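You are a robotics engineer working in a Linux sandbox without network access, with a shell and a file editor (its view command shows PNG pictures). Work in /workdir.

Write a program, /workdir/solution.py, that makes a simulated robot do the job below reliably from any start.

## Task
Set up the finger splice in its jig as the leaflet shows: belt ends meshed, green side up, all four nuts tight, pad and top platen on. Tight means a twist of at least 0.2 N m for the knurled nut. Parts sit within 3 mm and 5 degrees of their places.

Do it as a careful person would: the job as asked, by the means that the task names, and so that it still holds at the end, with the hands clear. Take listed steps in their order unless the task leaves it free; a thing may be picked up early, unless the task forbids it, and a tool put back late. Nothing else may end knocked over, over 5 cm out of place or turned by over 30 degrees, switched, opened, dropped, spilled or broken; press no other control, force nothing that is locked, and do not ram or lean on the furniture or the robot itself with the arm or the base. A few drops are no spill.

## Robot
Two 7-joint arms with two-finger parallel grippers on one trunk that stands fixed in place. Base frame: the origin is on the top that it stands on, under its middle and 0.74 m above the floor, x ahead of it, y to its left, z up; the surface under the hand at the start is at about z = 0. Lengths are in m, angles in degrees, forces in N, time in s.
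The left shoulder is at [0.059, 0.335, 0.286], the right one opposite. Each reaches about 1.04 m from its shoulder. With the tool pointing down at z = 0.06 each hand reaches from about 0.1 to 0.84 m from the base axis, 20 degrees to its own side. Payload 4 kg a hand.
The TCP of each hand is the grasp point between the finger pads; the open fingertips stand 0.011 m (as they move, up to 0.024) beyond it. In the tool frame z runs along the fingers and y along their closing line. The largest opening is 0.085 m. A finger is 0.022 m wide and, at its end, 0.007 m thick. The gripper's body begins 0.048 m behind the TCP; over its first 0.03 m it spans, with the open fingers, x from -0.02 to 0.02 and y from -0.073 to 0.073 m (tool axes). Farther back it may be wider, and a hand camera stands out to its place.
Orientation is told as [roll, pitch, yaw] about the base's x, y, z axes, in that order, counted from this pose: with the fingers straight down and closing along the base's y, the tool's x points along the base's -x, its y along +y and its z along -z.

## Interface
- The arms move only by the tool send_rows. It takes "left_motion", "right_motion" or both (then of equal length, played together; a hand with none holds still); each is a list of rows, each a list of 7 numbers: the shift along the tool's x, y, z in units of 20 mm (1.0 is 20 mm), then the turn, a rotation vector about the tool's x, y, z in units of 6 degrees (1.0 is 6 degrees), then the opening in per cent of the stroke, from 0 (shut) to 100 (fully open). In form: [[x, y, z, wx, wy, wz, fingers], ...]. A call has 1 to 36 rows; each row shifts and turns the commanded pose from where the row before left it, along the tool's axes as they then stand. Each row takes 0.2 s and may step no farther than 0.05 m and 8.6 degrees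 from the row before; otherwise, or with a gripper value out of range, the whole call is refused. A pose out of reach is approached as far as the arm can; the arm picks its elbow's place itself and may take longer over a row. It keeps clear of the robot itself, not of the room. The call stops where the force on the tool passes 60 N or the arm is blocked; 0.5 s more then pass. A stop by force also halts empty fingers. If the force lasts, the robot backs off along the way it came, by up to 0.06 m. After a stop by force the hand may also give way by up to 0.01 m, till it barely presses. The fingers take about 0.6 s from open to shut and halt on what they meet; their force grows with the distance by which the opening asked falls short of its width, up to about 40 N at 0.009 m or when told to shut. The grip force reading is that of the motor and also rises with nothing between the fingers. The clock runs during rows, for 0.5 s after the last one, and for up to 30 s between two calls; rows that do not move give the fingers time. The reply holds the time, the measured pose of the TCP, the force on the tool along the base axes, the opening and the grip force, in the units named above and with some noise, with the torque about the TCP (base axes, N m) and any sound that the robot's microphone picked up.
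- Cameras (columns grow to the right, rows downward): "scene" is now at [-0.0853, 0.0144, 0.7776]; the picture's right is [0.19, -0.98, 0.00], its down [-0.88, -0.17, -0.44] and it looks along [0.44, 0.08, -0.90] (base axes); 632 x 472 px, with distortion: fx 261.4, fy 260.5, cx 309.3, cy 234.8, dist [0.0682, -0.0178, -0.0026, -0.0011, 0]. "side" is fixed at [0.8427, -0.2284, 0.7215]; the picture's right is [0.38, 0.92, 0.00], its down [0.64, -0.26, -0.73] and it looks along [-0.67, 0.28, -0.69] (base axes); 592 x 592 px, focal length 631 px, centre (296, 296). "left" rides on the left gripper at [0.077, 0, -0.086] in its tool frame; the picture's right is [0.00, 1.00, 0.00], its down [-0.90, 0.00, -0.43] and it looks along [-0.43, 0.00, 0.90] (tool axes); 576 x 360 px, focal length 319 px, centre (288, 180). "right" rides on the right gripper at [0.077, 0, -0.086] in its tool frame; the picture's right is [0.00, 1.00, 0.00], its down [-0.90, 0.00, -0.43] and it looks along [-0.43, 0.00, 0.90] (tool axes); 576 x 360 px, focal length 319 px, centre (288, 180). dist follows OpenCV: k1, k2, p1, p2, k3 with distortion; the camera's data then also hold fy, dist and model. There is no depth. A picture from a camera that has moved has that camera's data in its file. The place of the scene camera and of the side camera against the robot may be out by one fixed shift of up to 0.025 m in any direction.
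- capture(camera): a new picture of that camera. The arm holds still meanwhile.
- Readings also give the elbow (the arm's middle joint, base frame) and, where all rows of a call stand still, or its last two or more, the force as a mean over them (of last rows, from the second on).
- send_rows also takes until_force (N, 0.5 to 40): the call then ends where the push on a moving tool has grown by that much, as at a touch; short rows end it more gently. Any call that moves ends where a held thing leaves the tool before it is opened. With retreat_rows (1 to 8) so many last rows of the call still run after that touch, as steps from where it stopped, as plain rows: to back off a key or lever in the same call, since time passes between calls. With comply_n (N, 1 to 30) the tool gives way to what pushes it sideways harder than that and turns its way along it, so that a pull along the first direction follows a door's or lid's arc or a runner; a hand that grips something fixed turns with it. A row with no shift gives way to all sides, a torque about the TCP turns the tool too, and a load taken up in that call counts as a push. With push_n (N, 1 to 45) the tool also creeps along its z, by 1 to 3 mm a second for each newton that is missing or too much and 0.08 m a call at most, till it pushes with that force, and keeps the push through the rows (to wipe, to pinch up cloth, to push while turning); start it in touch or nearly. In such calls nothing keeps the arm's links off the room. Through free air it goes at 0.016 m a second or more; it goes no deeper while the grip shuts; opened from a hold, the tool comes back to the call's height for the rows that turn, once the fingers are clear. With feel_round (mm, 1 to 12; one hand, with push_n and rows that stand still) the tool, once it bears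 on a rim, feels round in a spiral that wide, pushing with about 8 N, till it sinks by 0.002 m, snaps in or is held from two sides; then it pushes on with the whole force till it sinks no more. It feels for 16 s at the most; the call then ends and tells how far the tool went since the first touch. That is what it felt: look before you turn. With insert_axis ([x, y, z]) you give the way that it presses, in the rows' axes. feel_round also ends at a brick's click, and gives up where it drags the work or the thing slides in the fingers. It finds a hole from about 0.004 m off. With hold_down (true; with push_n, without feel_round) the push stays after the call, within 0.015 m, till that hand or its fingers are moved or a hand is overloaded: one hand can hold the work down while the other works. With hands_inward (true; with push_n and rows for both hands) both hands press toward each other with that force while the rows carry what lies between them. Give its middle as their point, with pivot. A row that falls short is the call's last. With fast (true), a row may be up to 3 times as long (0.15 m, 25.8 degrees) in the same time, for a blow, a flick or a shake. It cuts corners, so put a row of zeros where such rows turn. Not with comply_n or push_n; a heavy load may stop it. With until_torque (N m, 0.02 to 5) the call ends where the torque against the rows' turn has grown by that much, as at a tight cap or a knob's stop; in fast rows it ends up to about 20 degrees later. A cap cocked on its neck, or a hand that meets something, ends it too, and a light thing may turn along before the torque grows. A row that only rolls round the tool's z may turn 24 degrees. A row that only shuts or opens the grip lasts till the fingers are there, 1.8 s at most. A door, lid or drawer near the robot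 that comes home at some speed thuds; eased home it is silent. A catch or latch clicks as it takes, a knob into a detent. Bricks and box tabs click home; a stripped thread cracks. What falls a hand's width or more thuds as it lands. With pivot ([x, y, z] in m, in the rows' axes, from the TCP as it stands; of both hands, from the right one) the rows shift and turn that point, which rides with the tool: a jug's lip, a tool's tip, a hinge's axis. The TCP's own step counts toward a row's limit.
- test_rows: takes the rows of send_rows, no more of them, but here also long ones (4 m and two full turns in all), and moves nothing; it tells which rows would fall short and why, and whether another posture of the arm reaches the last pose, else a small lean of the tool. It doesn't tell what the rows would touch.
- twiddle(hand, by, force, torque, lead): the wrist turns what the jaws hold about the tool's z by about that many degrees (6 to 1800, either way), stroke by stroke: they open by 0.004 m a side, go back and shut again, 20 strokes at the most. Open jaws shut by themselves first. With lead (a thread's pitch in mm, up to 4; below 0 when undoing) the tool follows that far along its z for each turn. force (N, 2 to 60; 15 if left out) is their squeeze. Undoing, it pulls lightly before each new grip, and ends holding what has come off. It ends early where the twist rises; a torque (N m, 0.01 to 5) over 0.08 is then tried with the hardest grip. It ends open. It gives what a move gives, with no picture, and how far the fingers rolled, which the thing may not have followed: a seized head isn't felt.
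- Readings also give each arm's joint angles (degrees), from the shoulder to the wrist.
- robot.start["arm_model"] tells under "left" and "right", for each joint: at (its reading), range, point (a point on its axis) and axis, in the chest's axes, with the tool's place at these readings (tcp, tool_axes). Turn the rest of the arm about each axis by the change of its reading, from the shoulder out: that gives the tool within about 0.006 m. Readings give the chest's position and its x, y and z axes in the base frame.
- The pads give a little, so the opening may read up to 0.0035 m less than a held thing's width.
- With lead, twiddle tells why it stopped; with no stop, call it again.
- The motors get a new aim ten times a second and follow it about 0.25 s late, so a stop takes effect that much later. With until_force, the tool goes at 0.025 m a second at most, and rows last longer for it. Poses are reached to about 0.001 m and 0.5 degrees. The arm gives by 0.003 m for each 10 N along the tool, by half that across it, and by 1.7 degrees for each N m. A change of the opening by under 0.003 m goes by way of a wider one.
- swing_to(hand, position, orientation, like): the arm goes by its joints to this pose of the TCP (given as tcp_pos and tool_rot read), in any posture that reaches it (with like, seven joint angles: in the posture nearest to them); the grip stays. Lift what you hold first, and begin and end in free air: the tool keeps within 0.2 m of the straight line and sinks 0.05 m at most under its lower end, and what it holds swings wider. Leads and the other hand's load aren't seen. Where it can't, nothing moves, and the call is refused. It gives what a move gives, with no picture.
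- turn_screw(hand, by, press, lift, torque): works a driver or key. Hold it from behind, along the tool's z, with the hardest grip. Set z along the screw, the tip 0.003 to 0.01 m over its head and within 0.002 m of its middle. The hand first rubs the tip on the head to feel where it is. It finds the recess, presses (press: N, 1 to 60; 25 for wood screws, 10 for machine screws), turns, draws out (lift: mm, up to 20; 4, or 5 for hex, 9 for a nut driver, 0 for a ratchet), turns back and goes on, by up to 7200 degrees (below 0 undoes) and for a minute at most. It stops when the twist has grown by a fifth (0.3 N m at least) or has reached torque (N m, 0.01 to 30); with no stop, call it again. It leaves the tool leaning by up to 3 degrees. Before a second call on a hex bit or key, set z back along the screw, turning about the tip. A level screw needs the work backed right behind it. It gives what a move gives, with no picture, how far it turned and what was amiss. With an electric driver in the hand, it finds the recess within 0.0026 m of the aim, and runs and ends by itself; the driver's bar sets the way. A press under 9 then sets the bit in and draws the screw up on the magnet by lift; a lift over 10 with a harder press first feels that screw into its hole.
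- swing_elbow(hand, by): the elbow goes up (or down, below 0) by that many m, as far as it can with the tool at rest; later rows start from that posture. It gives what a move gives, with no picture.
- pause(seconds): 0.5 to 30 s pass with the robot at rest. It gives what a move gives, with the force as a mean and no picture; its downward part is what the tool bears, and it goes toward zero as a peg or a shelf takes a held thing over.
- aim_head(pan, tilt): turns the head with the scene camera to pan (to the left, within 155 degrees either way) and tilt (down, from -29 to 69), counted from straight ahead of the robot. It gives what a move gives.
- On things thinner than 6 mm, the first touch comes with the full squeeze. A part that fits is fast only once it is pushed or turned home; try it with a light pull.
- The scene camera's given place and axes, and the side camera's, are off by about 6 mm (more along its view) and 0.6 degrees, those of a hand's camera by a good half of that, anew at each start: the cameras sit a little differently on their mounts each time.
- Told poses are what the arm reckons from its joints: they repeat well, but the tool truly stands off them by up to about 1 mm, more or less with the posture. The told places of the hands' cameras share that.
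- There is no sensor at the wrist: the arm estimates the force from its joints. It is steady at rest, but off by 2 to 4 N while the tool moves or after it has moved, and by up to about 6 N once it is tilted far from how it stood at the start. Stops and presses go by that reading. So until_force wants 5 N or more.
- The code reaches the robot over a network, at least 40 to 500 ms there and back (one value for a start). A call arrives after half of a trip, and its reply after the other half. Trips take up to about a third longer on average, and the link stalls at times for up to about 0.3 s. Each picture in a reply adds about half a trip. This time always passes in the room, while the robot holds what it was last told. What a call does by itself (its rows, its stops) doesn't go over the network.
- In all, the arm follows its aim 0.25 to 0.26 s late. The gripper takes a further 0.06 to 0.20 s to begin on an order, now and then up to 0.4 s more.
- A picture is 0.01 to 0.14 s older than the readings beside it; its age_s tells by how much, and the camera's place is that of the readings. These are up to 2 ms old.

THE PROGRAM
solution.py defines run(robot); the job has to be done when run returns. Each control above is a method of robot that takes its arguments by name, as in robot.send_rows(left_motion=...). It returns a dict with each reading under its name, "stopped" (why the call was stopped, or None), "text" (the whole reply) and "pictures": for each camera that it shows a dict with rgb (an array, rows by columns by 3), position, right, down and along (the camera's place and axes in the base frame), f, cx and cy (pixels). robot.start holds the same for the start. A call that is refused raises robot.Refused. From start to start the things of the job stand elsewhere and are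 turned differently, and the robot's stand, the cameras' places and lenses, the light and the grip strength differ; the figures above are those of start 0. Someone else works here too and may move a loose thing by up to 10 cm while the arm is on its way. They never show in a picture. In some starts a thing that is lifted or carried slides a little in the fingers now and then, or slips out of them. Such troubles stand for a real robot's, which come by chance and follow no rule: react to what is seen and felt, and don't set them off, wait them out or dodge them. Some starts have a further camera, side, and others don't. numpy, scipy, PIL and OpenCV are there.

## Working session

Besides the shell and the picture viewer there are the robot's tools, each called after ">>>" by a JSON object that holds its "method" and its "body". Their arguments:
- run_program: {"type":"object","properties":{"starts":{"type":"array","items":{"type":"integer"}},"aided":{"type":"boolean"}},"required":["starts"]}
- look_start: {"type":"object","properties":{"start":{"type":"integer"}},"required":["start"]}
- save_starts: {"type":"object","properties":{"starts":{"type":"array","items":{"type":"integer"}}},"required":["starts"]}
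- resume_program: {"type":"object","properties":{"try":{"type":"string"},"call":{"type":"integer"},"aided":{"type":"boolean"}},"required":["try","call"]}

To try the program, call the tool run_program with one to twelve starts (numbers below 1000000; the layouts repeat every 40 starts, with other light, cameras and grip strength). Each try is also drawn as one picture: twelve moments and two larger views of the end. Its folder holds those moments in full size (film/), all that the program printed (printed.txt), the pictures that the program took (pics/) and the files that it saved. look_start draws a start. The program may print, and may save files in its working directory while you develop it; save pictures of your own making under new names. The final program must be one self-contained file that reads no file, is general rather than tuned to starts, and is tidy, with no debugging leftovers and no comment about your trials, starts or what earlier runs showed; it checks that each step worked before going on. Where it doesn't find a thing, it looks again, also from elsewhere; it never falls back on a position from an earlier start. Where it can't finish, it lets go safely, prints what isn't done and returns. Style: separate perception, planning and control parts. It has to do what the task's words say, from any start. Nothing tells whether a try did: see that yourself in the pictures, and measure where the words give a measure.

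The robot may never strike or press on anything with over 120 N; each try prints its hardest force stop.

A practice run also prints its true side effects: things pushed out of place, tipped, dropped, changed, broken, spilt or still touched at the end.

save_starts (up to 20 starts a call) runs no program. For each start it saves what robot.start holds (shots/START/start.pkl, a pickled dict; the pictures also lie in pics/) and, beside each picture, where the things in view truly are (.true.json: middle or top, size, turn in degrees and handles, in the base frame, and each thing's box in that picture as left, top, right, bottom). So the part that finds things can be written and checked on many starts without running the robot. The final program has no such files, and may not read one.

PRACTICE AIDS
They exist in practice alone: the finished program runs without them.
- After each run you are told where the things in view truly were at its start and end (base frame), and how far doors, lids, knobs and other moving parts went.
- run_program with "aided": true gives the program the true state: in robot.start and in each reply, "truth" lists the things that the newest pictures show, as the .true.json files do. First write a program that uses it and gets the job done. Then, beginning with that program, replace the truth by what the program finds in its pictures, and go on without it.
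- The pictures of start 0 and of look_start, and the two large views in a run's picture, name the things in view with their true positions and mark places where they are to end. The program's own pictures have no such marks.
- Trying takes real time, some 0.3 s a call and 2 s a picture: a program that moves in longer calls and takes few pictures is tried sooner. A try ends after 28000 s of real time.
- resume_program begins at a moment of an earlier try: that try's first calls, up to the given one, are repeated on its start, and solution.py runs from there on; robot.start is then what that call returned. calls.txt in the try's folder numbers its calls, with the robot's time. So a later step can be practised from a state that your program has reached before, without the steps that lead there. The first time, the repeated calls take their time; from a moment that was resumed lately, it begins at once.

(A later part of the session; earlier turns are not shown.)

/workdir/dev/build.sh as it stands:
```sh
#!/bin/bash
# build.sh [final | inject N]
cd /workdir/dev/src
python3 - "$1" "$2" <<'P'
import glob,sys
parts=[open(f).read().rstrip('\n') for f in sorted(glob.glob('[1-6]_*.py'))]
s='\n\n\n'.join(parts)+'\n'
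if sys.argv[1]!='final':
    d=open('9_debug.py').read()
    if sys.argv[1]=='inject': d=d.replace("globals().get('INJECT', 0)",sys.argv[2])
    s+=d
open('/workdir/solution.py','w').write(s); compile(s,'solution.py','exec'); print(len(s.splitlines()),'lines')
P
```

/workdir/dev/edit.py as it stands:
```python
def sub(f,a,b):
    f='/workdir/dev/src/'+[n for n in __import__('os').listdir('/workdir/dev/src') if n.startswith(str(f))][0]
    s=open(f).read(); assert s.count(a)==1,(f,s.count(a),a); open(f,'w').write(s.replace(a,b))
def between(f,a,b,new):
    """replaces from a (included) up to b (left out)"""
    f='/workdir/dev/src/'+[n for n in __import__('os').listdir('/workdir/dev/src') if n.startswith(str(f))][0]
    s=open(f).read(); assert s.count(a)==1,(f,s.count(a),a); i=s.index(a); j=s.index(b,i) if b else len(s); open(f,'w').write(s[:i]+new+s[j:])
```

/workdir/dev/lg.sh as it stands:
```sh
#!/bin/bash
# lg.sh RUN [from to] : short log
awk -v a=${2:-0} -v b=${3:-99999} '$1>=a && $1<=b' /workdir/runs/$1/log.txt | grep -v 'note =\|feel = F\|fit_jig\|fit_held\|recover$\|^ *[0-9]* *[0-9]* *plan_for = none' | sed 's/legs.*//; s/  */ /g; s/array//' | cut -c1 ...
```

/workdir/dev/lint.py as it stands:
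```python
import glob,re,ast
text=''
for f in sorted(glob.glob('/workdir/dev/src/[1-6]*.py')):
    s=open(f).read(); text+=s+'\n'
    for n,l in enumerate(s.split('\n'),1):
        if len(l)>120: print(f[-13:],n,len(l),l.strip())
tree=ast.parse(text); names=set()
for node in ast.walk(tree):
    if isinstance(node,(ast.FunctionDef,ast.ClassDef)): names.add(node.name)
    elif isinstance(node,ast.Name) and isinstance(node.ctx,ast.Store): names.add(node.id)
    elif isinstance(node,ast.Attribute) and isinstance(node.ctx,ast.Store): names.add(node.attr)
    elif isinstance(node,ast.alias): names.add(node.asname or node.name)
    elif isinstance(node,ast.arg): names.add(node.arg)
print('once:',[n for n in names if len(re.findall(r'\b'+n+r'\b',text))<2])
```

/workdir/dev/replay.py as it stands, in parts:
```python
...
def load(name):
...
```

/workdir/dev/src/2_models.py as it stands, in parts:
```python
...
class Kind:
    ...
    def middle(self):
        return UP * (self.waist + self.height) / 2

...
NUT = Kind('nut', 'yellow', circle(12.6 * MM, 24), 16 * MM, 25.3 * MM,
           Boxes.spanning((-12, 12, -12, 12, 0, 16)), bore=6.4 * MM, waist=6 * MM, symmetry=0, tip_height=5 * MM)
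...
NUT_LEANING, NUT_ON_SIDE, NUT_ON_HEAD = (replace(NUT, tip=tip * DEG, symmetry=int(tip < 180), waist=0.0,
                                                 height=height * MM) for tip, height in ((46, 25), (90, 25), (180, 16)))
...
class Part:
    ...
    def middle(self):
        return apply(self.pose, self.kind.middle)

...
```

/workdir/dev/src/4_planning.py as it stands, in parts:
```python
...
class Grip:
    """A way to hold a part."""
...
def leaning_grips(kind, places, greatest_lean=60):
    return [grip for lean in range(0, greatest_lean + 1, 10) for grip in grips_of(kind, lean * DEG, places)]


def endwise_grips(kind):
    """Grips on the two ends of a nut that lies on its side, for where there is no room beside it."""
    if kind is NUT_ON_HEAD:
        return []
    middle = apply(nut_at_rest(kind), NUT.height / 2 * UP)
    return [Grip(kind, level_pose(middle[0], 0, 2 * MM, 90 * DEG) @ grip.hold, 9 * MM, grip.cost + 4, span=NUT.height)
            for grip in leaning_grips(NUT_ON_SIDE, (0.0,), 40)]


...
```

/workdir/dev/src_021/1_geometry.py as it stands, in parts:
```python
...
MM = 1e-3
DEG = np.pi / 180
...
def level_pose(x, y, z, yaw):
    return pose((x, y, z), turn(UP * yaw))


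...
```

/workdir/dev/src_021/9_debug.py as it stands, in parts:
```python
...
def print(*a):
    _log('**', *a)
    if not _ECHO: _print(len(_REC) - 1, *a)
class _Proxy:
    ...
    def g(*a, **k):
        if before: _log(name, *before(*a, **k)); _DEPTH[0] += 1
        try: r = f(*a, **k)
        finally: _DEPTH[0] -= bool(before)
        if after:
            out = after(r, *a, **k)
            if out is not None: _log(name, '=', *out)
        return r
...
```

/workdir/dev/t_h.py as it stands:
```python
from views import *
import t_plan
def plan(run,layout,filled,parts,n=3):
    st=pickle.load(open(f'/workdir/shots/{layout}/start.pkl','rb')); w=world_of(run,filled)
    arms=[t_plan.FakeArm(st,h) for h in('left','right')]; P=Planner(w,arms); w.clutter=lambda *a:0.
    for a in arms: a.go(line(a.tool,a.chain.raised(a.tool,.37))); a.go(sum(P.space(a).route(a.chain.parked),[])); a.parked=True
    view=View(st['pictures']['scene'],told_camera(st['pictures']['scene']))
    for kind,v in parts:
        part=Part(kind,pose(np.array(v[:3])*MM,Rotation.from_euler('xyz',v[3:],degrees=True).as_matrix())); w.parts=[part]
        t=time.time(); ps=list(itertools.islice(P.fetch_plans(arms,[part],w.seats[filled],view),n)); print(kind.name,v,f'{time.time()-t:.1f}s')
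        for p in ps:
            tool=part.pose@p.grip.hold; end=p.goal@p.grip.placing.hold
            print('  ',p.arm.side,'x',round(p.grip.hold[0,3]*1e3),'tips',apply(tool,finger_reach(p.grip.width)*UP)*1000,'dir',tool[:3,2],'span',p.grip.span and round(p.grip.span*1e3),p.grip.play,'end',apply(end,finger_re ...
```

```bash
cd /workdir/dev; python3 - <<'E'
from edit import *
sub(4,'''    return [Grip(kind, level_pose(middle[0], 0, 2 * MM, 90 * DEG) @ grip.hold, 9 * MM, grip.cost + 4, span=NUT.height)
            for grip in leaning_grips(NUT_ON_SIDE, (0.0,), 40)]
''','''    return [Grip(kind, level_pose(middle[0], 0, height * MM, 90 * DEG) @ grip.hold, 7 * MM,
                 grip.cost + 4 + 0.1 * height, span=NUT.height)
            for grip in leaning_grips(NUT_ON_SIDE, (0.0,), 40) for height in (2, 11)]
''')
E
python3 - <<'E'
from t_h import *
plan('021_start16',16,5,[(NUT_ON_SIDE,(352.6,0.5,10,0,0,139.7)),(NUT_LEANING,(252.6,100.5,0,0,0,139.7))],4)
E
cat resume.py; python3 - < lint.py
```

```text
nut (352.6, 0.5, 10, 0, 0, 139.7) 1.0s
   right x -3 tips [354.89  -1.44  25.56] dir [ 0.  0. -1.] span 16 0.007 end 0.016 [ 0.  0. -1.]
   left x -3 tips [354.89  -1.44  25.56] dir [ 0.  0. -1.] span 16 0.007 end 0.016 [ 0.  0. -1.]
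   left x -3 tips [354.89  -1.44  25.56] dir [ 0.  0. -1.] span 16 0.007 end 0.016 [ 0.  0. -1.]
   right x -3 tips [354.89  -1.44  25.56] dir [ 0.  0. -1.] span 16 0.007 end 0.016 [ 0.  0. -1.]
nut (252.6, 100.5, 0, 0, 0, 139.7) 1.0s
   left x -2 tips [254.25  99.1   15.56] dir [ 0.  0. -1.] span 16 0.007 end 0.016 [ 0.  0. -1.]
   right x -2 tips [254.25  99.1   15.56] dir [ 0.  0. -1.] span 16 0.007 end 0.016 [ 0.  0. -1.]
   left x -2 tips [254.25  99.1   15.56] dir [ 0.  0. -1.] span 16 0.007 end 0.016 [ 0.  0. -1.]
   right x -2 tips [254.25  99.1   15.56] dir [ 0.  0. -1.] span 16 0.007 end 0.016 [ 0.  0. -1.]
"""resume.py RUN:CALL:FILLED[:UPTO] ... appends a resume hook to solution.py (after build.sh [inject N])."""
from views import *
import base64
cases={}
for a in sys.argv[1:]:
    run,n,filled,*upto=a.split(':'); n=int(n); c=ctx(run); rec=c['rec']
    start={k:v for k,v in rec[0][2].items() if k!='text'}
    for p in start['pictures'].values(): p.pop('file',None)
    side=next(s for i in range(n,0,-1) for s in ('left','right') if f'{s}_motion' in rec[i][1] and rec[i][0]=='send_rows')
    cases[a]=dict(start=start,side=side,at=rec[n][2][f'{side}_tcp_pos'],filled=int(filled),upto=int(upto[0]) if upto else int(filled)+1,**{k:c[k] for k in('mount','tint','jig','leaflet','shift')})
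    print(a,side,rec[n][0],rec[n][2]['t'])
open('/workdir/solution.py','a').write('''
import base64 as _b64
_CASES = _pickle.loads(_b64.b64decode(%r))
_run0 = _run
def _run(robot):
    name, case = min(_CASES.items(), key=lambda c: norm(np.subtract(c[1]['at'], robot.start[c[1]['side'] + '_tcp_pos'])))
    _log('RESUME', name)
    robot.start = {**case['start'], **{k: v for k, v in robot.start.items() if k != 'pictures'}}
    def bearings(job):
        w = job.world; w.jig, w.leaflet, job.scene_shift = case['jig'], case['leaflet'], case['shift']
        for a in job.arms: a.mount, a.tint, a.parked = case['mount'][a.side], case['tint'][a.side], a.side != case['side']; a.jaws = a.width
        for s in w.seats[:case['filled']]: s.filled = s.done = True
        w.note(job.scene_view(), w.jig[:3, 3], 0.6)
    Job.get_bearings = bearings
    work, first = Job.work_on, [1]
    def work_on(job, seat):
        if first: first.pop(); raise Trouble('RESUMED')
        if job.world.seats.index(seat) >= case['upto']: print('DEV done'); job.world.seats = []; return
        work(job, seat)
    Job.work_on = work_on
    def no_run_down(job, seat):
        arm = next(a for a in job.arms if not a.parked); arm.rise(max(0.001, 0.1 - arm.tool[2, 3]))
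    Job.run_down = no_run_down
    _run0(robot)
'''%base64.b64encode(pickle.dumps(cases)).decode())
once: ['__add__', 'run']
```

```bash
cd /workdir/dev; ./build.sh
```

```text
2331 lines
```

>>> {"method": "run_program", "body": {"starts": [11,15,18,23,27,30,31,34,36,37,38,39]}}

```text
start 11: the program ran to its end; ended at 2030 s after 418 calls; force stops 0; side effects: none; picture: runs/022_start11/film.png
truly, at the start (base frame, m): lower platen middle [0.496, -0.585, 0.005], turned -133.0 degrees; fingered belt end middle [0.268, 0.17, 0.017], turned -90.0 degrees; fingered belt end middle [0.342, 0.17, 0.017], turned -90.0 degrees; clamp bar middle [0.441, 0.236, 0.005], turned 129.0 degrees; clamp bar middle [0.314, -0.531, 0.005], turned -123.0 degrees; silicone pad middle [0.39, -0.43, 0.015], turned -90.0 degrees; top platen middle [0.135, -0.126, 0.019], turned -91.0 degrees; knurled nut middle [0.441, 0.093, 0.008], turned 2.0 degrees; knurled nut middle [0.207, 0.073, 0.008], turned 140.0 degrees; knurled nut middle [0.218, -0.5, 0.008], turned -142.0 degrees; knurled nut middle [0.197, -0.326, 0.008], turned -32.0 degrees; leaflet middle [0.617, -0.222, 0.133], turned -79.0 degrees
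truly, at the end (base frame, m): lower platen middle [0.32, -0.12, 0.015], turned -90.0 degrees; fingered belt end middle [0.32, -0.059, 0.022], turned -90.0 degrees; fingered belt end middle [0.32, -0.18, 0.022], turned 90.0 degrees; clamp bar middle [0.32, -0.198, 0.03], turned 90.0 degrees; clamp bar middle [0.32, -0.042, 0.03], turned -90.0 degrees; silicone pad middle [0.39, -0.43, 0.015], turned -90.0 degrees; top platen middle [0.135, -0.126, 0.019], turned -91.0 degrees; knurled nut middle [0.285, -0.042, 0.043], turned 159.0 degrees; knurled nut middle [0.355, -0.042, 0.043], turned -120.0 degrees; knurled nut middle [0.355, -0.198, 0.043], turned -120.0 degrees; knurled nut middle [0.285, -0.198, 0.043], turned 26.0 degrees; leaflet middle [0.617, -0.222, 0.133], turned -79.0 degrees
121 Trying again: the clamp bar is not between the fingers.
371 Trying again: the nut did not come tight.
418 Traceback (most recent call last):
  File "solution.py", line 2292, in run
    try: _run(_Proxy(robot))
         ~~~~^^^^^^^^^^^^^^^
  File "solution.py", line 2211, in run
    job.do()
    ~~~~~~^^
  File "solution.py", line 1718, in do
    self.work_on(seat)
    ~~~~~~~~~~~~^^^^^^
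  File "solution.py", line 2258, in g
    try: r = f(*a, **k)
             ~^^^^^^^^^
  File "solution.py", line 1729, in work_on
    self.run_down(seat)
    ~~~~~~~~~~~~~^^^^^^
  File "solution.py", line 2169, in run_down
    arm = self.screw_down(nut, tight=mate.filled)
  File "solution.py", line 2185, in screw_down
    if tight and torque >= TIGHT_TORQUE and self.straddle(seat)[2] < 2.5 * MM:
                                            ~~~~~~~~~~~~~^^^^^^
  File "solution.py", line 2139, in straddle
    seen = self.nut_on(arm, seat)
  File "solution.py", line 2258, in g
    try: r = f(*a, **k)
             ~^^^^^^^^^
  File "solution.py", line 2123, in nut_on
    view = arm.look()
  File "solution.py", line 1586, in look
    picture = self.robot.capture(camera=self.side)['pictures'][self.side]
              ~~~~~~~~~~~~~~~~~~^^^^^^^^^^^^^^^^^^
  File "solution.py", line 2243, in call
    if _NOW[0] > _LIMIT: raise SystemError('DEV time limit')
                         ^^^^^^^^^^^^^^^^^^^^^^^^^^^^^^^^^^^
SystemError: DEV time limit

start 15: the program ran to its end; ended at 1317 s after 509 calls; force stops 0; side effects: none; picture: runs/022_start15/film.png
truly, at the start (base frame, m): lower platen middle [0.149, -0.22, 0.005], turned 156.0 degrees; fingered belt end middle [0.268, 0.32, 0.017], turned -90.0 degrees; fingered belt end middle [0.342, 0.32, 0.017], turned -90.0 degrees; clamp bar middle [0.295, 0.217, 0.005], turned 76.0 degrees; clamp bar middle [0.257, -0.261, 0.005], turned -48.0 degrees; silicone pad middle [0.39, -0.28, 0.015], turned -90.0 degrees; top platen middle [0.4, -0.404, 0.019], turned -33.0 degrees; knurled nut middle [0.448, 0.536, 0.008], turned -62.0 degrees; knurled nut middle [0.454, 0.438, 0.008], turned 88.0 degrees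; knurled nut middle [0.478, -0.256, 0.008], turned 54.0 degrees; knurled nut middle [0.289, -0.163, 0.008], turned 5.0 degrees; leaflet middle [0.548, 0.016, 0.133], turned -105.0 degrees
truly, at the end (base frame, m): lower platen middle [0.32, 0.03, 0.015], turned 90.0 degrees; fingered belt end middle [0.32, -0.029, 0.022], turned 90.0 degrees; fingered belt end middle [0.32, 0.091, 0.022], turned -90.0 degrees; clamp bar middle [0.321, 0.108, 0.03], turned 90.0 degrees; clamp bar middle [0.321, -0.049, 0.03], turned 90.0 degrees; silicone pad middle [0.32, 0.03, 0.027], turned -90.0 degrees; top platen middle [0.32, 0.03, 0.049], turned -90.0 degrees; knurled nut middle [0.285, -0.048, 0.043], turned -21.0 degrees; knurled nut middle [0.355, 0.108, 0.043], turned 140.0 degrees; knurled nut middle [0.355, -0.048, 0.043], turned -37.0 degrees; knurled nut middle [0.285, 0.108, 0.043], turned 144.0 degrees
253 Trying again: the nut did not go into its place.
357 Trying again: the nut is not between the fingers.
509 The splice is set up.

start 18: the program ran to its end; ended at 1368 s after 493 calls; force stops 0; side effects: none; picture: runs/022_start18/film.png
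truly, at the start (base frame, m): lower platen middle [0.445, -0.01, 0.005], turned 159.0 degrees; fingered belt end middle [0.268, 0.32, 0.017], turned -90.0 degrees; fingered belt end middle [0.342, 0.32, 0.017], turned -90.0 degrees; clamp bar middle [0.161, 0.132, 0.005], turned -62.0 degrees; clamp bar middle [0.516, -0.399, 0.005], turned -18.0 degrees; silicone pad middle [0.39, -0.28, 0.015], turned -90.0 degrees; top platen middle [0.174, -0.008, 0.019], turned -5.0 degrees; knurled nut middle [0.461, 0.098, 0.008], turned -50.0 degrees; knurled nut middle [0.41, 0.432, 0.008], turned 61.0 degrees; knurled nut middle [0.406, -0.127, 0.008], turned 51.0 degrees; knurled nut middle [0.27, -0.423, 0.008], turned -79.0 degrees; leaflet middle [0.62, 0.091, 0.133], turned -95.0 degrees; green belting coil middle [0.635, 0.55, 0.02], turned -60.0 degrees
truly, at the end (base frame, m): lower platen middle [0.32, 0.03, 0.015], turned 90.0 degrees; fingered belt end middle [0.32, -0.029, 0.022], turned 90.0 degrees; fingered belt end middle [0.32, 0.091, 0.022], turned -90.0 degrees; clamp bar middle [0.32, 0.108, 0.03], turned -90.0 degrees; clamp bar middle [0.32, -0.048, 0.03], turned -91.0 degrees; silicone pad middle [0.32, 0.03, 0.027], turned -90.0 degrees; top platen middle [0.32, 0.03, 0.049], turned 91.0 degrees; knurled nut middle [0.355, 0.108, 0.043], turned 67.0 degrees; knurled nut middle [0.285, -0.048, 0.043], turned 104.0 degrees; knurled nut middle [0.285, 0.108, 0.043], turned -154.0 degrees; knurled nut middle [0.355, -0.048, 0.043], turned 63.0 degrees
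51 Trying again: the lower platen slipped out of the left hand.
98 Trying again: the lower platen is not between the fingers.
330 Trying again: the nut slipped out of the left hand.
493 The splice is set up.

start 23: the program ran to its end; ended at 1838 s after 477 calls; force stops 0; side effects: none; picture: runs/022_start23/film.png
truly, at the start (base frame, m): lower platen middle [0.103, -0.122, 0.005], turned -3.0 degrees; fingered belt end middle [0.168, 0.22, 0.017], turned -90.0 degrees; fingered belt end middle [0.242, 0.22, 0.017], turned -90.0 degrees; clamp bar middle [0.345, 0.006, 0.005], turned -39.0 degrees; clamp bar middle [0.444, -0.373, 0.005], turned 51.0 degrees; silicone pad middle [0.29, -0.38, 0.015], turned -90.0 degrees; top platen middle [0.446, -0.549, 0.019], turned -68.0 degrees; knurled nut middle [0.111, 0.124, 0.008], turned 5.0 degrees; knurled nut middle [0.34, 0.102, 0.008], turned 46.0 degrees; knurled nut middle [0.305, -0.194, 0.008], turned 74.0 degrees; knurled nut middle [0.224, -0.491, 0.008], turned 140.0 degrees; leaflet middle [0.511, -0.011, 0.133], turned -88.0 degrees
truly, at the end (base frame, m): lower platen middle [0.22, -0.07, 0.015], turned 90.0 degrees; fingered belt end middle [0.22, -0.131, 0.022], turned 90.0 degrees; fingered belt end middle [0.22, -0.01, 0.022], turned -90.0 degrees; clamp bar middle [0.22, 0.008, 0.03], turned -89.0 degrees; clamp bar middle [0.22, -0.147, 0.03], turned 90.0 degrees; silicone pad middle [0.22, -0.07, 0.027], turned -90.0 degrees; top platen middle [0.22, -0.07, 0.049], turned -90.0 degrees; knurled nut middle [0.255, 0.008, 0.043], turned 78.0 degrees; knurled nut middle [0.185, 0.008, 0.043], turned -165.0 degrees; knurled nut middle [0.185, -0.148, 0.043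], turned 173.0 degrees; knurled nut middle [0.255, -0.148, 0.043], turned -123.0 degrees
477 The splice is set up.

start 27: the program ran to its end; ended at 1247 s after 427 calls; force stops 0; side effects: none; picture: runs/022_start27/film.png
truly, at the start (base frame, m): lower platen middle [0.252, -0.32, 0.005], turned -67.0 degrees; fingered belt end middle [0.268, 0.32, 0.017], turned -90.0 degrees; fingered belt end middle [0.342, 0.32, 0.017], turned -90.0 degrees; clamp bar middle [0.266, 0.235, 0.005], turned 102.0 degrees; clamp bar middle [0.429, -0.068, 0.005], turned -71.0 degrees; silicone pad middle [0.389, -0.277, 0.015], turned -87.0 degrees; top platen middle [0.44, 0.144, 0.019], turned 32.0 degrees; knurled nut middle [0.486, 0.388, 0.008], turned 19.0 degrees; knurled nut middle [0.33, 0.475, 0.008], turned 125.0 degrees; knurled nut middle [0.215, 0.027, 0.008], turned -30.0 degrees; knurled nut middle [0.252, -0.42, 0.008], turned 147.0 degrees; leaflet middle [0.625, 0.061, 0.133], turned -82.0 degrees
truly, at the end (base frame, m): lower platen middle [0.32, 0.03, 0.015], turned -90.0 degrees; fingered belt end middle [0.32, -0.03, 0.022], turned 90.0 degrees; fingered belt end middle [0.32, 0.091, 0.022], turned -90.0 degrees; clamp bar middle [0.32, -0.048, 0.03], turned 90.0 degrees; clamp bar middle [0.32, 0.108, 0.03], turned -90.0 degrees; silicone pad middle [0.32, 0.03, 0.027], turned -90.0 degrees; top platen middle [0.32, 0.03, 0.049], turned 90.0 degrees; knurled nut middle [0.285, -0.048, 0.043], turned 59.0 degrees; knurled nut middle [0.355, 0.108, 0.043], turned 137.0 degrees; knurled nut middle [0.285, 0.108, 0.043], turned 120.0 degrees; knurled nut middle [0.355, -0.048, 0.043], turned -74.0 degrees
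44 Trying again: the lower platen is not between the fingers.
427 The splice is set up.

start 30: the program ran to its end; ended at 1173 s after 399 calls; force stops 0; side effects: none; picture: runs/022_start30/film.png
truly, at the start (base frame, m): lower platen middle [0.317, -0.557, 0.005], turned 83.0 degrees; fingered belt end middle [0.268, 0.22, 0.017], turned -90.0 degrees; fingered belt end middle [0.342, 0.22, 0.017], turned -90.0 degrees; clamp bar middle [0.51, 0.257, 0.005], turned -143.0 degrees; clamp bar middle [0.384, -0.463, 0.005], turned -131.0 degrees; silicone pad middle [0.39, -0.38, 0.015], turned -90.0 degrees; top platen middle [0.193, -0.443, 0.019], turned -126.0 degrees; knurled nut middle [0.199, -0.064, 0.008], turned -137.0 degrees; knurled nut middle [0.323, 0.35, 0.008], turned -11.0 degrees; knurled nut middle [0.385, -0.3, 0.008], turned 77.0 degrees; knurled nut middle [0.148, -0.165, 0.008], turned 44.0 degrees; leaflet middle [0.567, -0.075, 0.133], turned -100.0 degrees
truly, at the end (base frame, m): lower platen middle [0.32, -0.07, 0.015], turned 90.0 degrees; fingered belt end middle [0.32, -0.009, 0.022], turned -90.0 degrees; fingered belt end middle [0.32, -0.129, 0.022], turned 90.0 degrees; clamp bar middle [0.319, -0.148, 0.03], turned 90.0 degrees; clamp bar middle [0.32, 0.007, 0.03], turned -90.0 degrees; silicone pad middle [0.32, -0.07, 0.027], turned -90.0 degrees; top platen middle [0.32, -0.07, 0.049], turned 90.0 degrees; knurled nut middle [0.285, 0.008, 0.043], turned -34.0 degrees; knurled nut middle [0.285, -0.148, 0.043], turned -33.0 degrees; knurled nut middle [0.355, -0.148, 0.043], turned 122.0 degrees; knurled nut middle [0.355, 0.008, 0.043], turned -146.0 degrees
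399 The splice is set up.

start 31: the program ran to its end; ended at 1429 s after 490 calls; force stops 0; side effects: none; picture: runs/022_start31/film.png
truly, at the start (base frame, m): lower platen middle [0.202, -0.274, 0.005], turned -168.0 degrees; fingered belt end middle [0.218, 0.27, 0.017], turned -90.0 degrees; fingered belt end middle [0.292, 0.27, 0.017], turned -90.0 degrees; clamp bar middle [0.395, 0.326, 0.005], turned -95.0 degrees; clamp bar middle [0.315, -0.243, 0.005], turned 40.0 degrees; silicone pad middle [0.34, -0.33, 0.015], turned -90.0 degrees; top platen middle [0.365, -0.133, 0.019], turned -5.0 degrees; knurled nut middle [0.167, 0.156, 0.008], turned 0.0 degrees; knurled nut middle [0.479, 0.303, 0.008], turned 64.0 degrees; knurled nut middle [0.057, -0.467, 0.008], turned -14.0 degrees; knurled nut middle [0.185, -0.16, 0.008], turned 41.0 degrees; leaflet middle [0.532, -0.133, 0.133], turned -95.0 degrees
truly, at the end (base frame, m): lower platen middle [0.27, -0.02, 0.015], turned -90.0 degrees; fingered belt end middle [0.27, -0.08, 0.022], turned 90.0 degrees; fingered belt end middle [0.27, 0.041, 0.022], turned -90.0 degrees; clamp bar middle [0.27, -0.098, 0.03], turned -90.0 degrees; clamp bar middle [0.27, 0.058, 0.03], turned 90.0 degrees; silicone pad middle [0.27, -0.02, 0.027], turned -90.0 degrees; top platen middle [0.27, -0.02, 0.049], turned -90.0 degrees; knurled nut middle [0.235, -0.098, 0.043], turned 101.0 degrees; knurled nut middle [0.305, 0.058, 0.043], turned 135.0 degrees; knurled nut middle [0.305, -0.098, 0.043], turned 142.0 degrees; knurled nut middle [0.235, 0.058, 0.043], turned -158.0 degrees
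462 Trying again: the top platen slipped out of the right hand.
490 The splice is set up.

start 34: the program ran to its end; ended at 315 s after 156 calls; force stops 0; side effects: none; picture: runs/022_start34/film.png
truly, at the start (base frame, m): lower platen middle [0.528, -0.542, 0.005], turned -169.0 degrees; fingered belt end middle [0.268, 0.17, 0.017], turned -90.0 degrees; fingered belt end middle [0.342, 0.17, 0.017], turned -90.0 degrees; clamp bar middle [0.311, 0.351, 0.005], turned -104.0 degrees; clamp bar middle [0.275, -0.36, 0.005], turned 99.0 degrees; silicone pad middle [0.39, -0.43, 0.015], turned -90.0 degrees; top platen middle [0.223, -0.465, 0.019], turned -70.0 degrees; knurled nut middle [0.444, -0.082, 0.008], turned 145.0 degrees; knurled nut middle [0.162, 0.156, 0.008], turned 85.0 degrees; knurled nut middle [0.351, -0.519, 0.008], turned 28.0 degrees; knurled nut middle [0.43, -0.221, 0.008], turned 132.0 degrees; leaflet middle [0.611, -0.214, 0.133], turned -90.0 degrees
truly, at the end (base frame, m): lower platen middle [0.528, -0.542, 0.005], turned -169.0 degrees; fingered belt end middle [0.268, 0.17, 0.017], turned -90.0 degrees; fingered belt end middle [0.342, 0.17, 0.017], turned -90.0 degrees; clamp bar middle [0.311, 0.351, 0.005], turned -104.0 degrees; clamp bar middle [0.275, -0.36, 0.005], turned 99.0 degrees; silicone pad middle [0.39, -0.43, 0.015], turned -90.0 degrees; top platen middle [0.223, -0.465, 0.019], turned -70.0 degrees; knurled nut middle [0.444, -0.082, 0.008], turned 145.0 degrees; knurled nut middle [0.162, 0.156, 0.008], turned 85.0 degrees; knurled nut middle [0.351, -0.519, 0.008], turned 28.0 degrees; knurled nut middle [0.43, -0.221, 0.008], turned 132.0 degrees
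156 Stopped, as no lower platen was found in reach. Not done: lower platen not in place, belt end not in place, belt end not in place, clamp bar not in place, clamp bar not in place, nut not in place, nut not in place, nut not in place, nut not in place, pad not in place, top platen not in place.

start 36: the program ran to its end; ended at 1295 s after 447 calls; force stops 0; side effects: none; picture: runs/022_start36/film.png
truly, at the start (base frame, m): lower platen middle [0.154, 0.023, 0.005], turned -85.0 degrees; fingered belt end middle [0.268, 0.42, 0.017], turned -90.0 degrees; fingered belt end middle [0.342, 0.42, 0.017], turned -90.0 degrees; clamp bar middle [0.195, 0.561, 0.005], turned 124.0 degrees; clamp bar middle [0.206, -0.136, 0.005], turned -34.0 degrees; silicone pad middle [0.39, -0.18, 0.015], turned -90.0 degrees; top platen middle [0.185, -0.335, 0.019], turned 68.0 degrees; knurled nut middle [0.195, 0.22, 0.008], turned 153.0 degrees; knurled nut middle [0.205, 0.428, 0.008], turned -19.0 degrees; knurled nut middle [0.445, -0.248, 0.008], turned -83.0 degrees; knurled nut middle [0.128, -0.207, 0.008], turned -121.0 degrees; leaflet middle [0.566, 0.106, 0.133], turned -82.0 degrees
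truly, at the end (base frame, m): lower platen middle [0.32, 0.13, 0.015], turned -90.0 degrees; fingered belt end middle [0.32, 0.07, 0.022], turned 90.0 degrees; fingered belt end middle [0.32, 0.191, 0.022], turned -90.0 degrees; clamp bar middle [0.32, 0.051, 0.03], turned 90.0 degrees; clamp bar middle [0.321, 0.207, 0.03], turned 90.0 degrees; silicone pad middle [0.32, 0.13, 0.027], turned -90.0 degrees; top platen middle [0.32, 0.13, 0.049], turned 90.0 degrees; knurled nut middle [0.355, 0.208, 0.043], turned -79.0 degrees; knurled nut middle [0.355, 0.052, 0.043], turned 130.0 degrees; knurled nut middle [0.285, 0.208, 0.043], turned 120.0 degrees; knurled nut middle [0.285, 0.052, 0.043], turned 10.0 degrees
159 Trying again: the fingers met something on their way to the clamp bar.
447 The splice is set up.

start 37: the program ran to its end; ended at 1181 s after 481 calls; force stops 0; side effects: none; picture: runs/022_start37/film.png
truly, at the start (base frame, m): lower platen middle [0.362, 0.056, 0.005], turned 85.0 degrees; fingered belt end middle [0.87, 0.082, 0.017], turned 180.0 degrees; fingered belt end middle [0.87, 0.008, 0.017], turned 180.0 degrees; clamp bar middle [0.541, 0.183, 0.005], turned 38.0 degrees; clamp bar middle [0.369, 0.181, 0.005], turned -167.0 degrees; silicone pad middle [0.27, -0.04, 0.015], turned 180.0 degrees; top platen middle [0.549, -0.107, 0.019], turned 103.0 degrees; knurled nut middle [1.012, 0.115, 0.008], turned -113.0 degrees; knurled nut middle [0.657, -0.097, 0.008], turned 116.0 degrees; knurled nut middle [0.333, -0.086, 0.008], turned 115.0 degrees; knurled nut middle [0.12, -0.017, 0.008], turned 56.0 degrees; leaflet middle [0.598, -0.303, 0.133], turned -179.0 degrees
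truly, at the end (base frame, m): lower platen middle [0.58, 0.03, 0.015], turned 0.0 degrees; fingered belt end middle [0.641, 0.029, 0.022], turned -180.0 degrees; fingered belt end middle [0.521, 0.03, 0.022], turned 0.0 degrees; clamp bar middle [0.503, 0.03, 0.03], turned 0.0 degrees; clamp bar middle [0.658, 0.029, 0.03], turned -180.0 degrees; silicone pad middle [0.58, 0.03, 0.027], turned 180.0 degrees; top platen middle [0.58, 0.03, 0.049], turned 0.0 degrees; knurled nut middle [0.502, -0.005, 0.043], turned -70.0 degrees; knurled nut middle [0.502, 0.065, 0.043], turned -74.0 degrees; knurled nut middle [0.658, 0.065, 0.043], turned -72.0 degrees; knurled nut middle [0.658, -0.005, 0.043], turned 123.0 degrees
60 Trying again: the lower platen slipped out of the left hand.
75 Trying again: the belt end slipped out of the left hand.
370 Trying again: the nut slipped out of the left hand.
481 The splice is set up.

start 38: the program ran to its end; ended at 1332 s after 432 calls; force stops 0; side effects: none; picture: runs/022_start38/film.png
truly, at the start (base frame, m): lower platen middle [0.373, -0.389, 0.005], turned -145.0 degrees; fingered belt end middle [0.268, 0.32, 0.017], turned -90.0 degrees; fingered belt end middle [0.342, 0.32, 0.017], turned -90.0 degrees; clamp bar middle [0.4, 0.17, 0.005], turned -10.0 degrees; clamp bar middle [0.457, -0.19, 0.005], turned -126.0 degrees; silicone pad middle [0.389, -0.283, 0.015], turned -91.0 degrees; top platen middle [0.474, 0.09, 0.019], turned -7.0 degrees; knurled nut middle [0.201, 0.423, 0.008], turned 144.0 degrees; knurled nut middle [0.577, 0.223, 0.008], turned -73.0 degrees; knurled nut middle [0.136, 0.015, 0.008], turned 148.0 degrees; knurled nut middle [0.31, -0.232, 0.008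], turned -27.0 degrees; leaflet middle [0.638, -0.039, 0.133], turned -94.0 degrees
truly, at the end (base frame, m): lower platen middle [0.32, 0.03, 0.015], turned -90.0 degrees; fingered belt end middle [0.32, 0.091, 0.022], turned -90.0 degrees; fingered belt end middle [0.32, -0.029, 0.022], turned 90.0 degrees; clamp bar middle [0.321, 0.109, 0.03], turned -90.0 degrees; clamp bar middle [0.321, -0.048, 0.03], turned -90.0 degrees; silicone pad middle [0.32, 0.03, 0.027], turned -90.0 degrees; top platen middle [0.321, 0.03, 0.049], turned 90.0 degrees; knurled nut middle [0.355, -0.048, 0.043], turned -83.0 degrees; knurled nut middle [0.285, -0.048, 0.043], turned -91.0 degrees; knurled nut middle [0.285, 0.108, 0.043], turned -51.0 degrees; knurled nut middle [0.355, 0.108, 0.043], turned 121.0 degrees
403 Trying again: the top platen is not between the fingers.
432 The splice is set up.

start 39: the program ran to its end; ended at 1544 s after 457 calls; force stops 0; side effects: none; picture: runs/022_start39/film.png
truly, at the start (base frame, m): lower platen middle [0.189, 0.056, 0.005], turned -90.0 degrees; fingered belt end middle [0.268, 0.32, 0.017], turned -90.0 degrees; fingered belt end middle [0.342, 0.32, 0.017], turned -90.0 degrees; clamp bar middle [0.19, 0.414, 0.005], turned 73.0 degrees; clamp bar middle [0.425, -0.175, 0.005], turned -157.0 degrees; silicone pad middle [0.39, -0.28, 0.015], turned -90.0 degrees; top platen middle [0.246, -0.429, 0.019], turned -30.0 degrees; knurled nut middle [0.421, 0.288, 0.008], turned -78.0 degrees; knurled nut middle [0.325, 0.475, 0.008], turned -28.0 degrees; knurled nut middle [0.225, -0.076, 0.008], turned 0.0 degrees; knurled nut middle [0.232, -0.257, 0.008], turned 76.0 degrees;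 leaflet middle [0.598, 0.062, 0.133], turned -91.0 degrees
truly, at the end (base frame, m): lower platen middle [0.32, 0.03, 0.015], turned -90.0 degrees; fingered belt end middle [0.32, -0.03, 0.022], turned 90.0 degrees; fingered belt end middle [0.32, 0.091, 0.022], turned -90.0 degrees; clamp bar middle [0.32, -0.048, 0.03], turned -90.0 degrees; clamp bar middle [0.32, 0.108, 0.03], turned -90.0 degrees; silicone pad middle [0.32, 0.03, 0.027], turned -90.0 degrees; top platen middle [0.32, 0.03, 0.049], turned 90.0 degrees; knurled nut middle [0.355, 0.108, 0.043], turned -18.0 degrees; knurled nut middle [0.285, -0.048, 0.043], turned 27.0 degrees; knurled nut middle [0.285, 0.108, 0.043], turned 140.0 degrees; knurled nut middle [0.355, -0.048, 0.043], turned -138.0 degrees
457 The splice is set up.
```

```bash
cd /workdir/dev; ./lg.sh 022_start34 0 200 220 | head -30; grep 'twiddle\|nut_on\|\*\*\|work_on' ../runs/022_start11/log.txt | sed 's/  */ /g' | cut -c1-260 | sed -n 8,200p
```

```text
 4 10 swing_to_parked left [-22. 33. 76. 80. -32. 92. 30.]
 20 40 measure_camera = left [ 77.6 0.7 -87.8] [ 320.4 -119.9 0. 0. 0. 89.8]
 44 89 measure_camera = right [ 77. -0.4 -86.2] [ 320.4 -119.9 0. 0. 0. 89.8]
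 44 89 get_bearings = shift [13.4 12.6 0. ] leaflet [ 519.7 -207.9 0. 0. 0. 0. ]
 44 89 work_on ===== lower platen real 107
 46 95 plan_for = right seat [ 529.2 -535.8 0. 0. 0. 100. ] lean 0 play 0.007 at [ 0. 0. 22.] 
 59 117 plan_for = right seat [ 529.2 -535.8 0. 0. 0. 102. ] lean 0 play 0.007 at [12. 0. 22.] 
156 315 ** Stopped, as no lower platen was found in reach. Not done: lower platen not in place, belt end not in place, belt end not in place, clamp bar not in place, clamp bar not in place, nut not in place, nut not in p
156 315 END real 382 cpu 45
171 241 work_on ===== nut real 343
196 279 nut_on = 3.87
200 343 > twiddle ['fingers rolled: 810.0', 'strokes: 6']
200 343 twiddle = 0.0 1044 [285. -41.9 65.9]
201 343 nut_on = 1.61
202 373 > twiddle ['fingers rolled: 291.0', 'strokes: 3']
202 373 twiddle = 0.0 291 [285.2 -42.4 65. ]
203 373 nut_on = 0.8
204 374 work_on ===== nut real 533
229 414 nut_on = 3.64
230 473 > twiddle ['fingers rolled: 800.0', 'strokes: 5']
230 473 twiddle = 0.0 1800 [354.7 -41.8 64.8]
231 473 nut_on = 1.66
233 529 > twiddle ['fingers rolled: 418.0', 'strokes: 5', 'stopped: it turns too hard, or the strokes slip, at about 0.26 N m']
233 529 twiddle = 0.26 1800 [355.3 -42. 65.6]
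234 529 nut_on = 0.4
238 533 nut_on = 0.76
241 536 nut_on = 0.82
243 593 > twiddle ['fingers rolled: 347.0', 'strokes: 7', 'stopped: it turns too hard, or the strokes slip, at about 0.28 N m']
243 593 twiddle = 0.28 1800 [284.7 -42.1 65.7]
244 593 nut_on = 0.79
249 596 nut_on = 0.36
251 598 nut_on = 0.43
253 660 > twiddle ['fingers rolled: 471.0', 'strokes: 7']
253 660 twiddle = 0.0 1800 [355.3 -41.9 65.9]
254 660 nut_on = 0.71
256 734 > twiddle ['fingers rolled: 771.0', 'strokes: 6']
256 734 twiddle = 0.0 1800 [355.6 -42.6 64.3]
257 734 nut_on = 0.68
259 802 > twiddle ['fingers rolled: 720.0', 'strokes: 5']
259 802 twiddle = 0.0 1800 [354.9 -42. 66.2]
260 802 nut_on = 0.71
262 874 > twiddle ['fingers rolled: 547.0', 'strokes: 6', 'stopped: the twist at the wrist rose to the torque asked for']
262 874 twiddle = 0.34 1800 [355.4 -41.9 66.8]
263 874 nut_on = 0.5
265 876 work_on ===== nut real 1238
293 922 nut_on = 3.84
297 984 > twiddle ['fingers rolled: 780.0', 'strokes: 5']
297 984 twiddle = 0.0 1044 [ 284.9 -198.4 67.9]
298 984 nut_on = 1.7
300 1016 > twiddle ['fingers rolled: 326.0', 'strokes: 3']
300 1016 twiddle = 0.0 326 [ 285.1 -198.1 64.7]
301 1016 nut_on = 0.58
302 1018 work_on ===== nut real 1410
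328 1064 work_on ===== nut real 1469
352 1097 nut_on = 3.76
356 1161 > twiddle ['fingers rolled: 810.0', 'strokes: 6']
356 1161 twiddle = 0.0 1800 [ 354.4 -197.7 67.1]
357 1161 nut_on = 1.66
359 1222 > twiddle ['fingers rolled: 540.0', 'strokes: 6']
359 1222 twiddle = 0.0 1800 [ 355.4 -198.4 64.8]
360 1222 nut_on = 0.69
362 1292 > twiddle ['fingers rolled: 440.0', 'strokes: 7']
362 1292 twiddle = 0.0 1800 [ 355.3 -197.9 66.2]
363 1292 nut_on = 0.36
365 1357 > twiddle ['fingers rolled: 600.0', 'strokes: 6']
365 1357 twiddle = 0.0 1800 [ 355.2 -198.1 66.2]
366 1357 nut_on = 0.71
368 1427 > twiddle ['fingers rolled: 761.0', 'strokes: 5']
368 1427 twiddle = 0.0 1800 [ 355.6 -198.1 66.4]
369 1427 nut_on = 0.68
371 1489 > twiddle ['fingers rolled: 540.0', 'strokes: 6']
371 1489 twiddle = 0.0 1800 [ 355.5 -198.2 66.2]
371 1489 ** Trying again: the nut did not come tight.
373 1493 work_on ===== nut real 2260
374 1493 nut_on = 0.83
377 1496 nut_on = 0.68
381 1573 > twiddle ['fingers rolled: 720.0', 'strokes: 7']
381 1573 twiddle = 0.0 1800 [ 355.8 -198.2 68.8]
382 1573 nut_on = 0.67
386 1638 > twiddle ['fingers rolled: 540.0', 'strokes: 5']
386 1638 twiddle = 0.0 1800 [ 355.6 -198.4 66.8]
387 1638 nut_on = 0.7
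389 1708 > twiddle ['fingers rolled: 596.0', 'strokes: 6', 'stopped: it turns too hard, or the strokes slip, at about 0.24 N m']
389 1708 twiddle = 0.24 1800 [ 355.1 -198.4 66.7]
390 1708 nut_on = 0.51
393 1779 > twiddle ['fingers rolled: 456.0', 'strokes: 8', 'stopped: it turns too hard, or the strokes slip, at about 0.27 N m']
393 1779 twiddle = 0.27 1800 [ 354.8 -197.3 67.1]
394 1779 nut_on = 0.14
399 1784 nut_on = 0.98
402 1787 nut_on = 0.89
403 1831 > twiddle ['fingers rolled: 260.0', 'strokes: 6', 'stopped: it turns too hard, or the strokes slip, at about 0.25 N m']
403 1831 twiddle = 0.25 1800 [ 285.5 -197.4 67.2]
404 1831 nut_on = 0.43
406 1874 > twiddle ['fingers rolled: 325.0', 'strokes: 4', 'stopped: it turns too hard, or the strokes slip, at about 0.28 N m']
406 1874 twiddle = 0.28 1800 [ 285.2 -198.1 65.6]
407 1874 nut_on = 0.07
411 1879 nut_on = 0.36
414 1882 nut_on = 0.49
415 1955 > twiddle ['fingers rolled: 618.0', 'strokes: 8']
415 1955 twiddle = 0.0 1800 [ 355.1 -197.4 66.7]
416 1955 nut_on = 0.53
418 2030 > twiddle ['fingers rolled: 551.0', 'strokes: 8', 'stopped: it turns too hard, or the strokes slip, at about 0.28 N m']
418 2030 twiddle = 0.28 1800 [ 355.3 -197.7 67. ]
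418 2030 ** Traceback (most recent call last):
 self.work_on(seat)
 try: r = f(*a, **k)
 File "solution.py", line 1729, in work_on
 seen = self.nut_on(arm, seat)
 try: r = f(*a, **k)
 File "solution.py", line 2123, in nut_on
```

```bash
cd /workdir/dev; for s in 15 18 23 27 30 31 36 37 38 39; do echo "== $s: $(grep -h '> twiddle' ../runs/022_start$s/log.txt | sed "s/.*rolled: //; s/\.0', 'strokes: /\//; s/', 'stopped: the twist at the wrist rose to the torque asked for'\]/T/; s/', 'stopped: it turns too hard, or the strokes slip, at about /s/; s/ N m'\]//; s/'\]//" | tr '\n' ' ')"; done; for s in 0 1 2 4 5 7 8 9; do echo "== 013 $s: $(grep -h '> twiddle' ../runs/013_start$s/log.txt | sed "s/.*rolled: //; s/\.0', 'strokes: /\//; s/', 'stopped: the twist at the wrist rose to the torque asked for'\]/T/; s/', 'stopped: it turns too hard, or the strokes slip, at about /s/; s/ N m'\]//; s/'\]//" | tr '\n' ' ')"; done
```

```text
== 15: 810/6 298/3 810/6 439/6T 403/8T 38/2T 800/5 367/4 800/5 428/6 338/7 31/2T 58/2T 44/2T 
== 18: 790/5 296/3 780/5 426/7T 950/6 2/2T 586/6 42/2T 800/5 360/3 790/5 428/6 161/6T 272/5T 81/3T 
== 23: 790/5 251/3 790/5 583/7 451/7 479/5 422/7 322/4T 578/6 550/8 640/5 295/5T 690/5 180/4s0.33 790/5 363/4 820/6 540/6 424/7 18/2T 296/6T 487/7T 
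== 27: 790/5 228/3 810/6 413/6T 126/3T 536/9T 800/5 321/3 790/5 409/6T 61/2T 221/5T 
== 30: 810/6 379/4 800/5 331/4T 28/2T 270/4s0.32 780/5 430/4 780/5 511/5T 343/5T 336/8T 
== 31: 810/6 265/3 810/6 422/6 387/10T 227/4T 250/5T 820/6 272/3 790/5 418/6T 690/8 411/5T 30/2T 
== 36: 770/5 331/3 770/5 431/7T 584/8T 2/2T 810/6 370/4 800/5 373/5T 241/5T 443/7 130/4T 
== 37: 750/5 347/3 930/6 474/6T 311/5T 1/2T 770/5 272/3 960/6 244/5T 130/3T 368/6T 
== 38: 790/5 293/3 780/5 602/6 152/4T 399/8 117/4T 250/4s0.31 800/5 283/3 790/5 404/5T 218/4T 409/9T 
== 39: 810/6 293/3 810/6 409/7T 419/8 266/7T 286/6T 800/5 330/3 790/5 405/5T 232/5T 435/6 441/6 379/6', 'stopped: the grip shut on nothing 701/6 2/2T 
== 013 0: 810/6 286/3 810/6 372/5T 170/4T 2/2T 790/5 275/3 790/5 454/7 1/2T 371/7T 577/7 131/5T 
== 013 1: 800/5 308/3 800/5 721/6 214/5T 224/5T 270/4T 820/6 304/3 
== 013 2: 
== 013 4: 780/5 309/3 780/5 424/6T 126/3T 2/2T 800/5 380/4 800/5 599/8T 376/7T 354/6T 
== 013 5: 810/6 259/3 810/6 540/8T 289/4T 441/7T 820/6 245/3 810/6 500/5s0.32 302/5T 188/4T 
== 013 7: 790/5 288/3 780/5 454/6 143/4T 193/4T 17/2T 810/6 270/3 790/5 399/6T 600/7 416/8 360/8 90/4T 308/9T 
== 013 8: 820/6 810/6 431/6T 237/4s0.27 224/5T 810/6 257/3 800/5 392/5T 146/3T 301/5T 
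== 013 9: 820/6 277/3 810/6 373/5T 221/5T 351/6T 930/6 820/6 373/6T 111/6 122/3T 364/6T 
```

```bash
cd /workdir/dev; python3 - <<'E'
import replay,numpy as np,glob
for run in sorted(glob.glob('/workdir/runs/022_*')):
    run=run.split('/')[-1]; rec=replay.load(run); g={'left':[], 'right':[]}
    for c,k,r in rec:
        if c=='send_rows' and isinstance(r,dict):
            for s in g:
                if f'{s}_motion' in k and k[f'{s}_motion'][-1][6]==0 and 0.023<r[f'{s}_width']<0.027: g[s].append(r[f'{s}_grip_force'])
    print(run,{s:(round(float(np.median(v)),1) if v else None) for s,v in g.items()})
rec=replay.load('022_start11')
for n in (233,256,262): print(rec[n][1]); print(rec[n][2]['text'])
E
```

```text
022_start11 {'left': 21.7, 'right': 21.7}
022_start15 {'left': 28.8, 'right': 28.9}
022_start18 {'left': 37.8, 'right': 37.7}
022_start23 {'left': 31.9, 'right': 31.8}
022_start27 {'left': 36.7, 'right': 36.8}
022_start30 {'left': 27.8, 'right': None}
022_start31 {'left': 33.8, 'right': 33.8}
022_start34 {'left': None, 'right': None}
022_start36 {'left': 42.8, 'right': 42.7}
022_start37 {'left': 38.7, 'right': 38.9}
022_start38 {'left': 25.7, 'right': 25.9}
022_start39 {'left': 34.8, 'right': None}
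{'hand': 'right', 'by': 1800.0, 'force': 15, 'torque': 0.34, 'lead': 1.0}
t: 529.1
left_tcp_pos: [0.2511, 0.7377, 0.3318]
left_tool_rot: [0.1, 0.1, -115.0]
left_wrist_force: [-1.4, -0.5, -0.4]
left_mean force: [-1.41, -0.64, -0.45]
left_moment: [0.06, -0.58, -0.17]
left_width: 0.0853
left_grip_force: 0.0
left_joint angles: [-33.0, 23.2, 49.4, 79.7, -17.6, 84.9, 16.6]
left_elbow: [0.1983, 0.429, 0.6709]
right_tcp_pos: [0.3553, -0.042, 0.0656]
right_tool_rot: [-0.1, -0.1, 112.2]
right_wrist_force: [2.9, -2.0, -1.5]
right_mean force: [2.69, -1.8, -1.44]
right_moment: [0.36, 0.46, 0.15]
right_width: 0.0389
right_grip_force: 0.0
right_joint angles: [60.8, 35.2, 23.8, 112.5, -22.9, 36.8, -90.0]
right_elbow: [0.1849, -0.1189, 0.6278]
chest position: [0.0001, 0.0001, 0.2857]
chest axes: [[1.0, 0.0, 0.0], [0.0, 1.0, 0.0], [0.0, 0.0, 1.0]]
head pan, tilt: [-20.3, 59.9]
fingers rolled: 418.0
strokes: 5
stopped: it turns too hard, or the strokes slip, at about 0.26 N m
{'hand': 'right', 'by': 1800.0, 'force': 15, 'torque': 0.34, 'lead': 1.0}
t: 734.3
left_tcp_pos: [0.2511, 0.7377, 0.3318]
left_tool_rot: [0.1, 0.1, -115.0]
left_wrist_force: [-1.2, 0.2, -0.3]
left_mean force: [-1.12, 0.27, -0.37]
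left_moment: [-0.07, -0.41, -0.16]
left_width: 0.0853
left_grip_force: 0.0
left_joint angles: [-33.1, 23.2, 49.3, 79.7, -17.6, 84.9, 16.5]
left_elbow: [0.1983, 0.429, 0.6709]
right_tcp_pos: [0.3556, -0.0426, 0.0643]
right_tool_rot: [0.1, -0.7, 6.2]
right_wrist_force: [1.8, -1.7, -2.3]
right_mean force: [1.84, -1.35, -2.31]
right_moment: [0.17, 0.24, 0.07]
right_width: 0.0383
right_grip_force: 0.0
right_joint angles: [78.1, 42.5, 50.9, 113.7, -46.4, 46.0, -174.0]
right_elbow: [0.1271, -0.0501, 0.593]
chest position: [0.0001, 0.0001, 0.2857]
chest axes: [[1.0, 0.0, 0.0], [0.0, 1.0, 0.0], [0.0, 0.0, 1.0]]
head pan, tilt: [-20.3, 59.9]
fingers rolled: 771.0
strokes: 6
{'hand': 'right', 'by': 1800.0, 'force': 15, 'torque': 0.34, 'lead': 1.0}
t: 873.6
left_tcp_pos: [0.2511, 0.7377, 0.3318]
left_tool_rot: [0.1, 0.1, -115.0]
left_wrist_force: [-0.7, 0.8, 0.2]
left_mean force: [-0.71, 0.76, 0.07]
left_moment: [0.03, -0.42, -0.09]
left_width: 0.0853
left_grip_force: 0.1
left_joint angles: [-33.1, 23.1, 49.2, 79.7, -17.5, 84.9, 16.5]
left_elbow: [0.1983, 0.429, 0.6709]
right_tcp_pos: [0.3554, -0.0419, 0.0668]
right_tool_rot: [0.1, -0.3, 153.4]
right_wrist_force: [1.3, -0.1, 0.2]
right_mean force: [1.2, -0.11, 0.33]
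right_moment: [-0.09, 0.29, -0.04]
right_width: 0.0389
right_grip_force: 0.1
right_joint angles: [52.0, 34.0, 11.4, 111.8, -11.5, 35.5, -59.6]
right_elbow: [0.2099, -0.1471, 0.634]
chest position: [0.0001, 0.0001, 0.2857]
chest axes: [[1.0, 0.0, 0.0], [0.0, 1.0, 0.0], [0.0, 0.0, 1.0]]
head pan, tilt: [-20.3, 59.9]
fingers rolled: 547.0
strokes: 6
stopped: the twist at the wrist rose to the torque asked for
```

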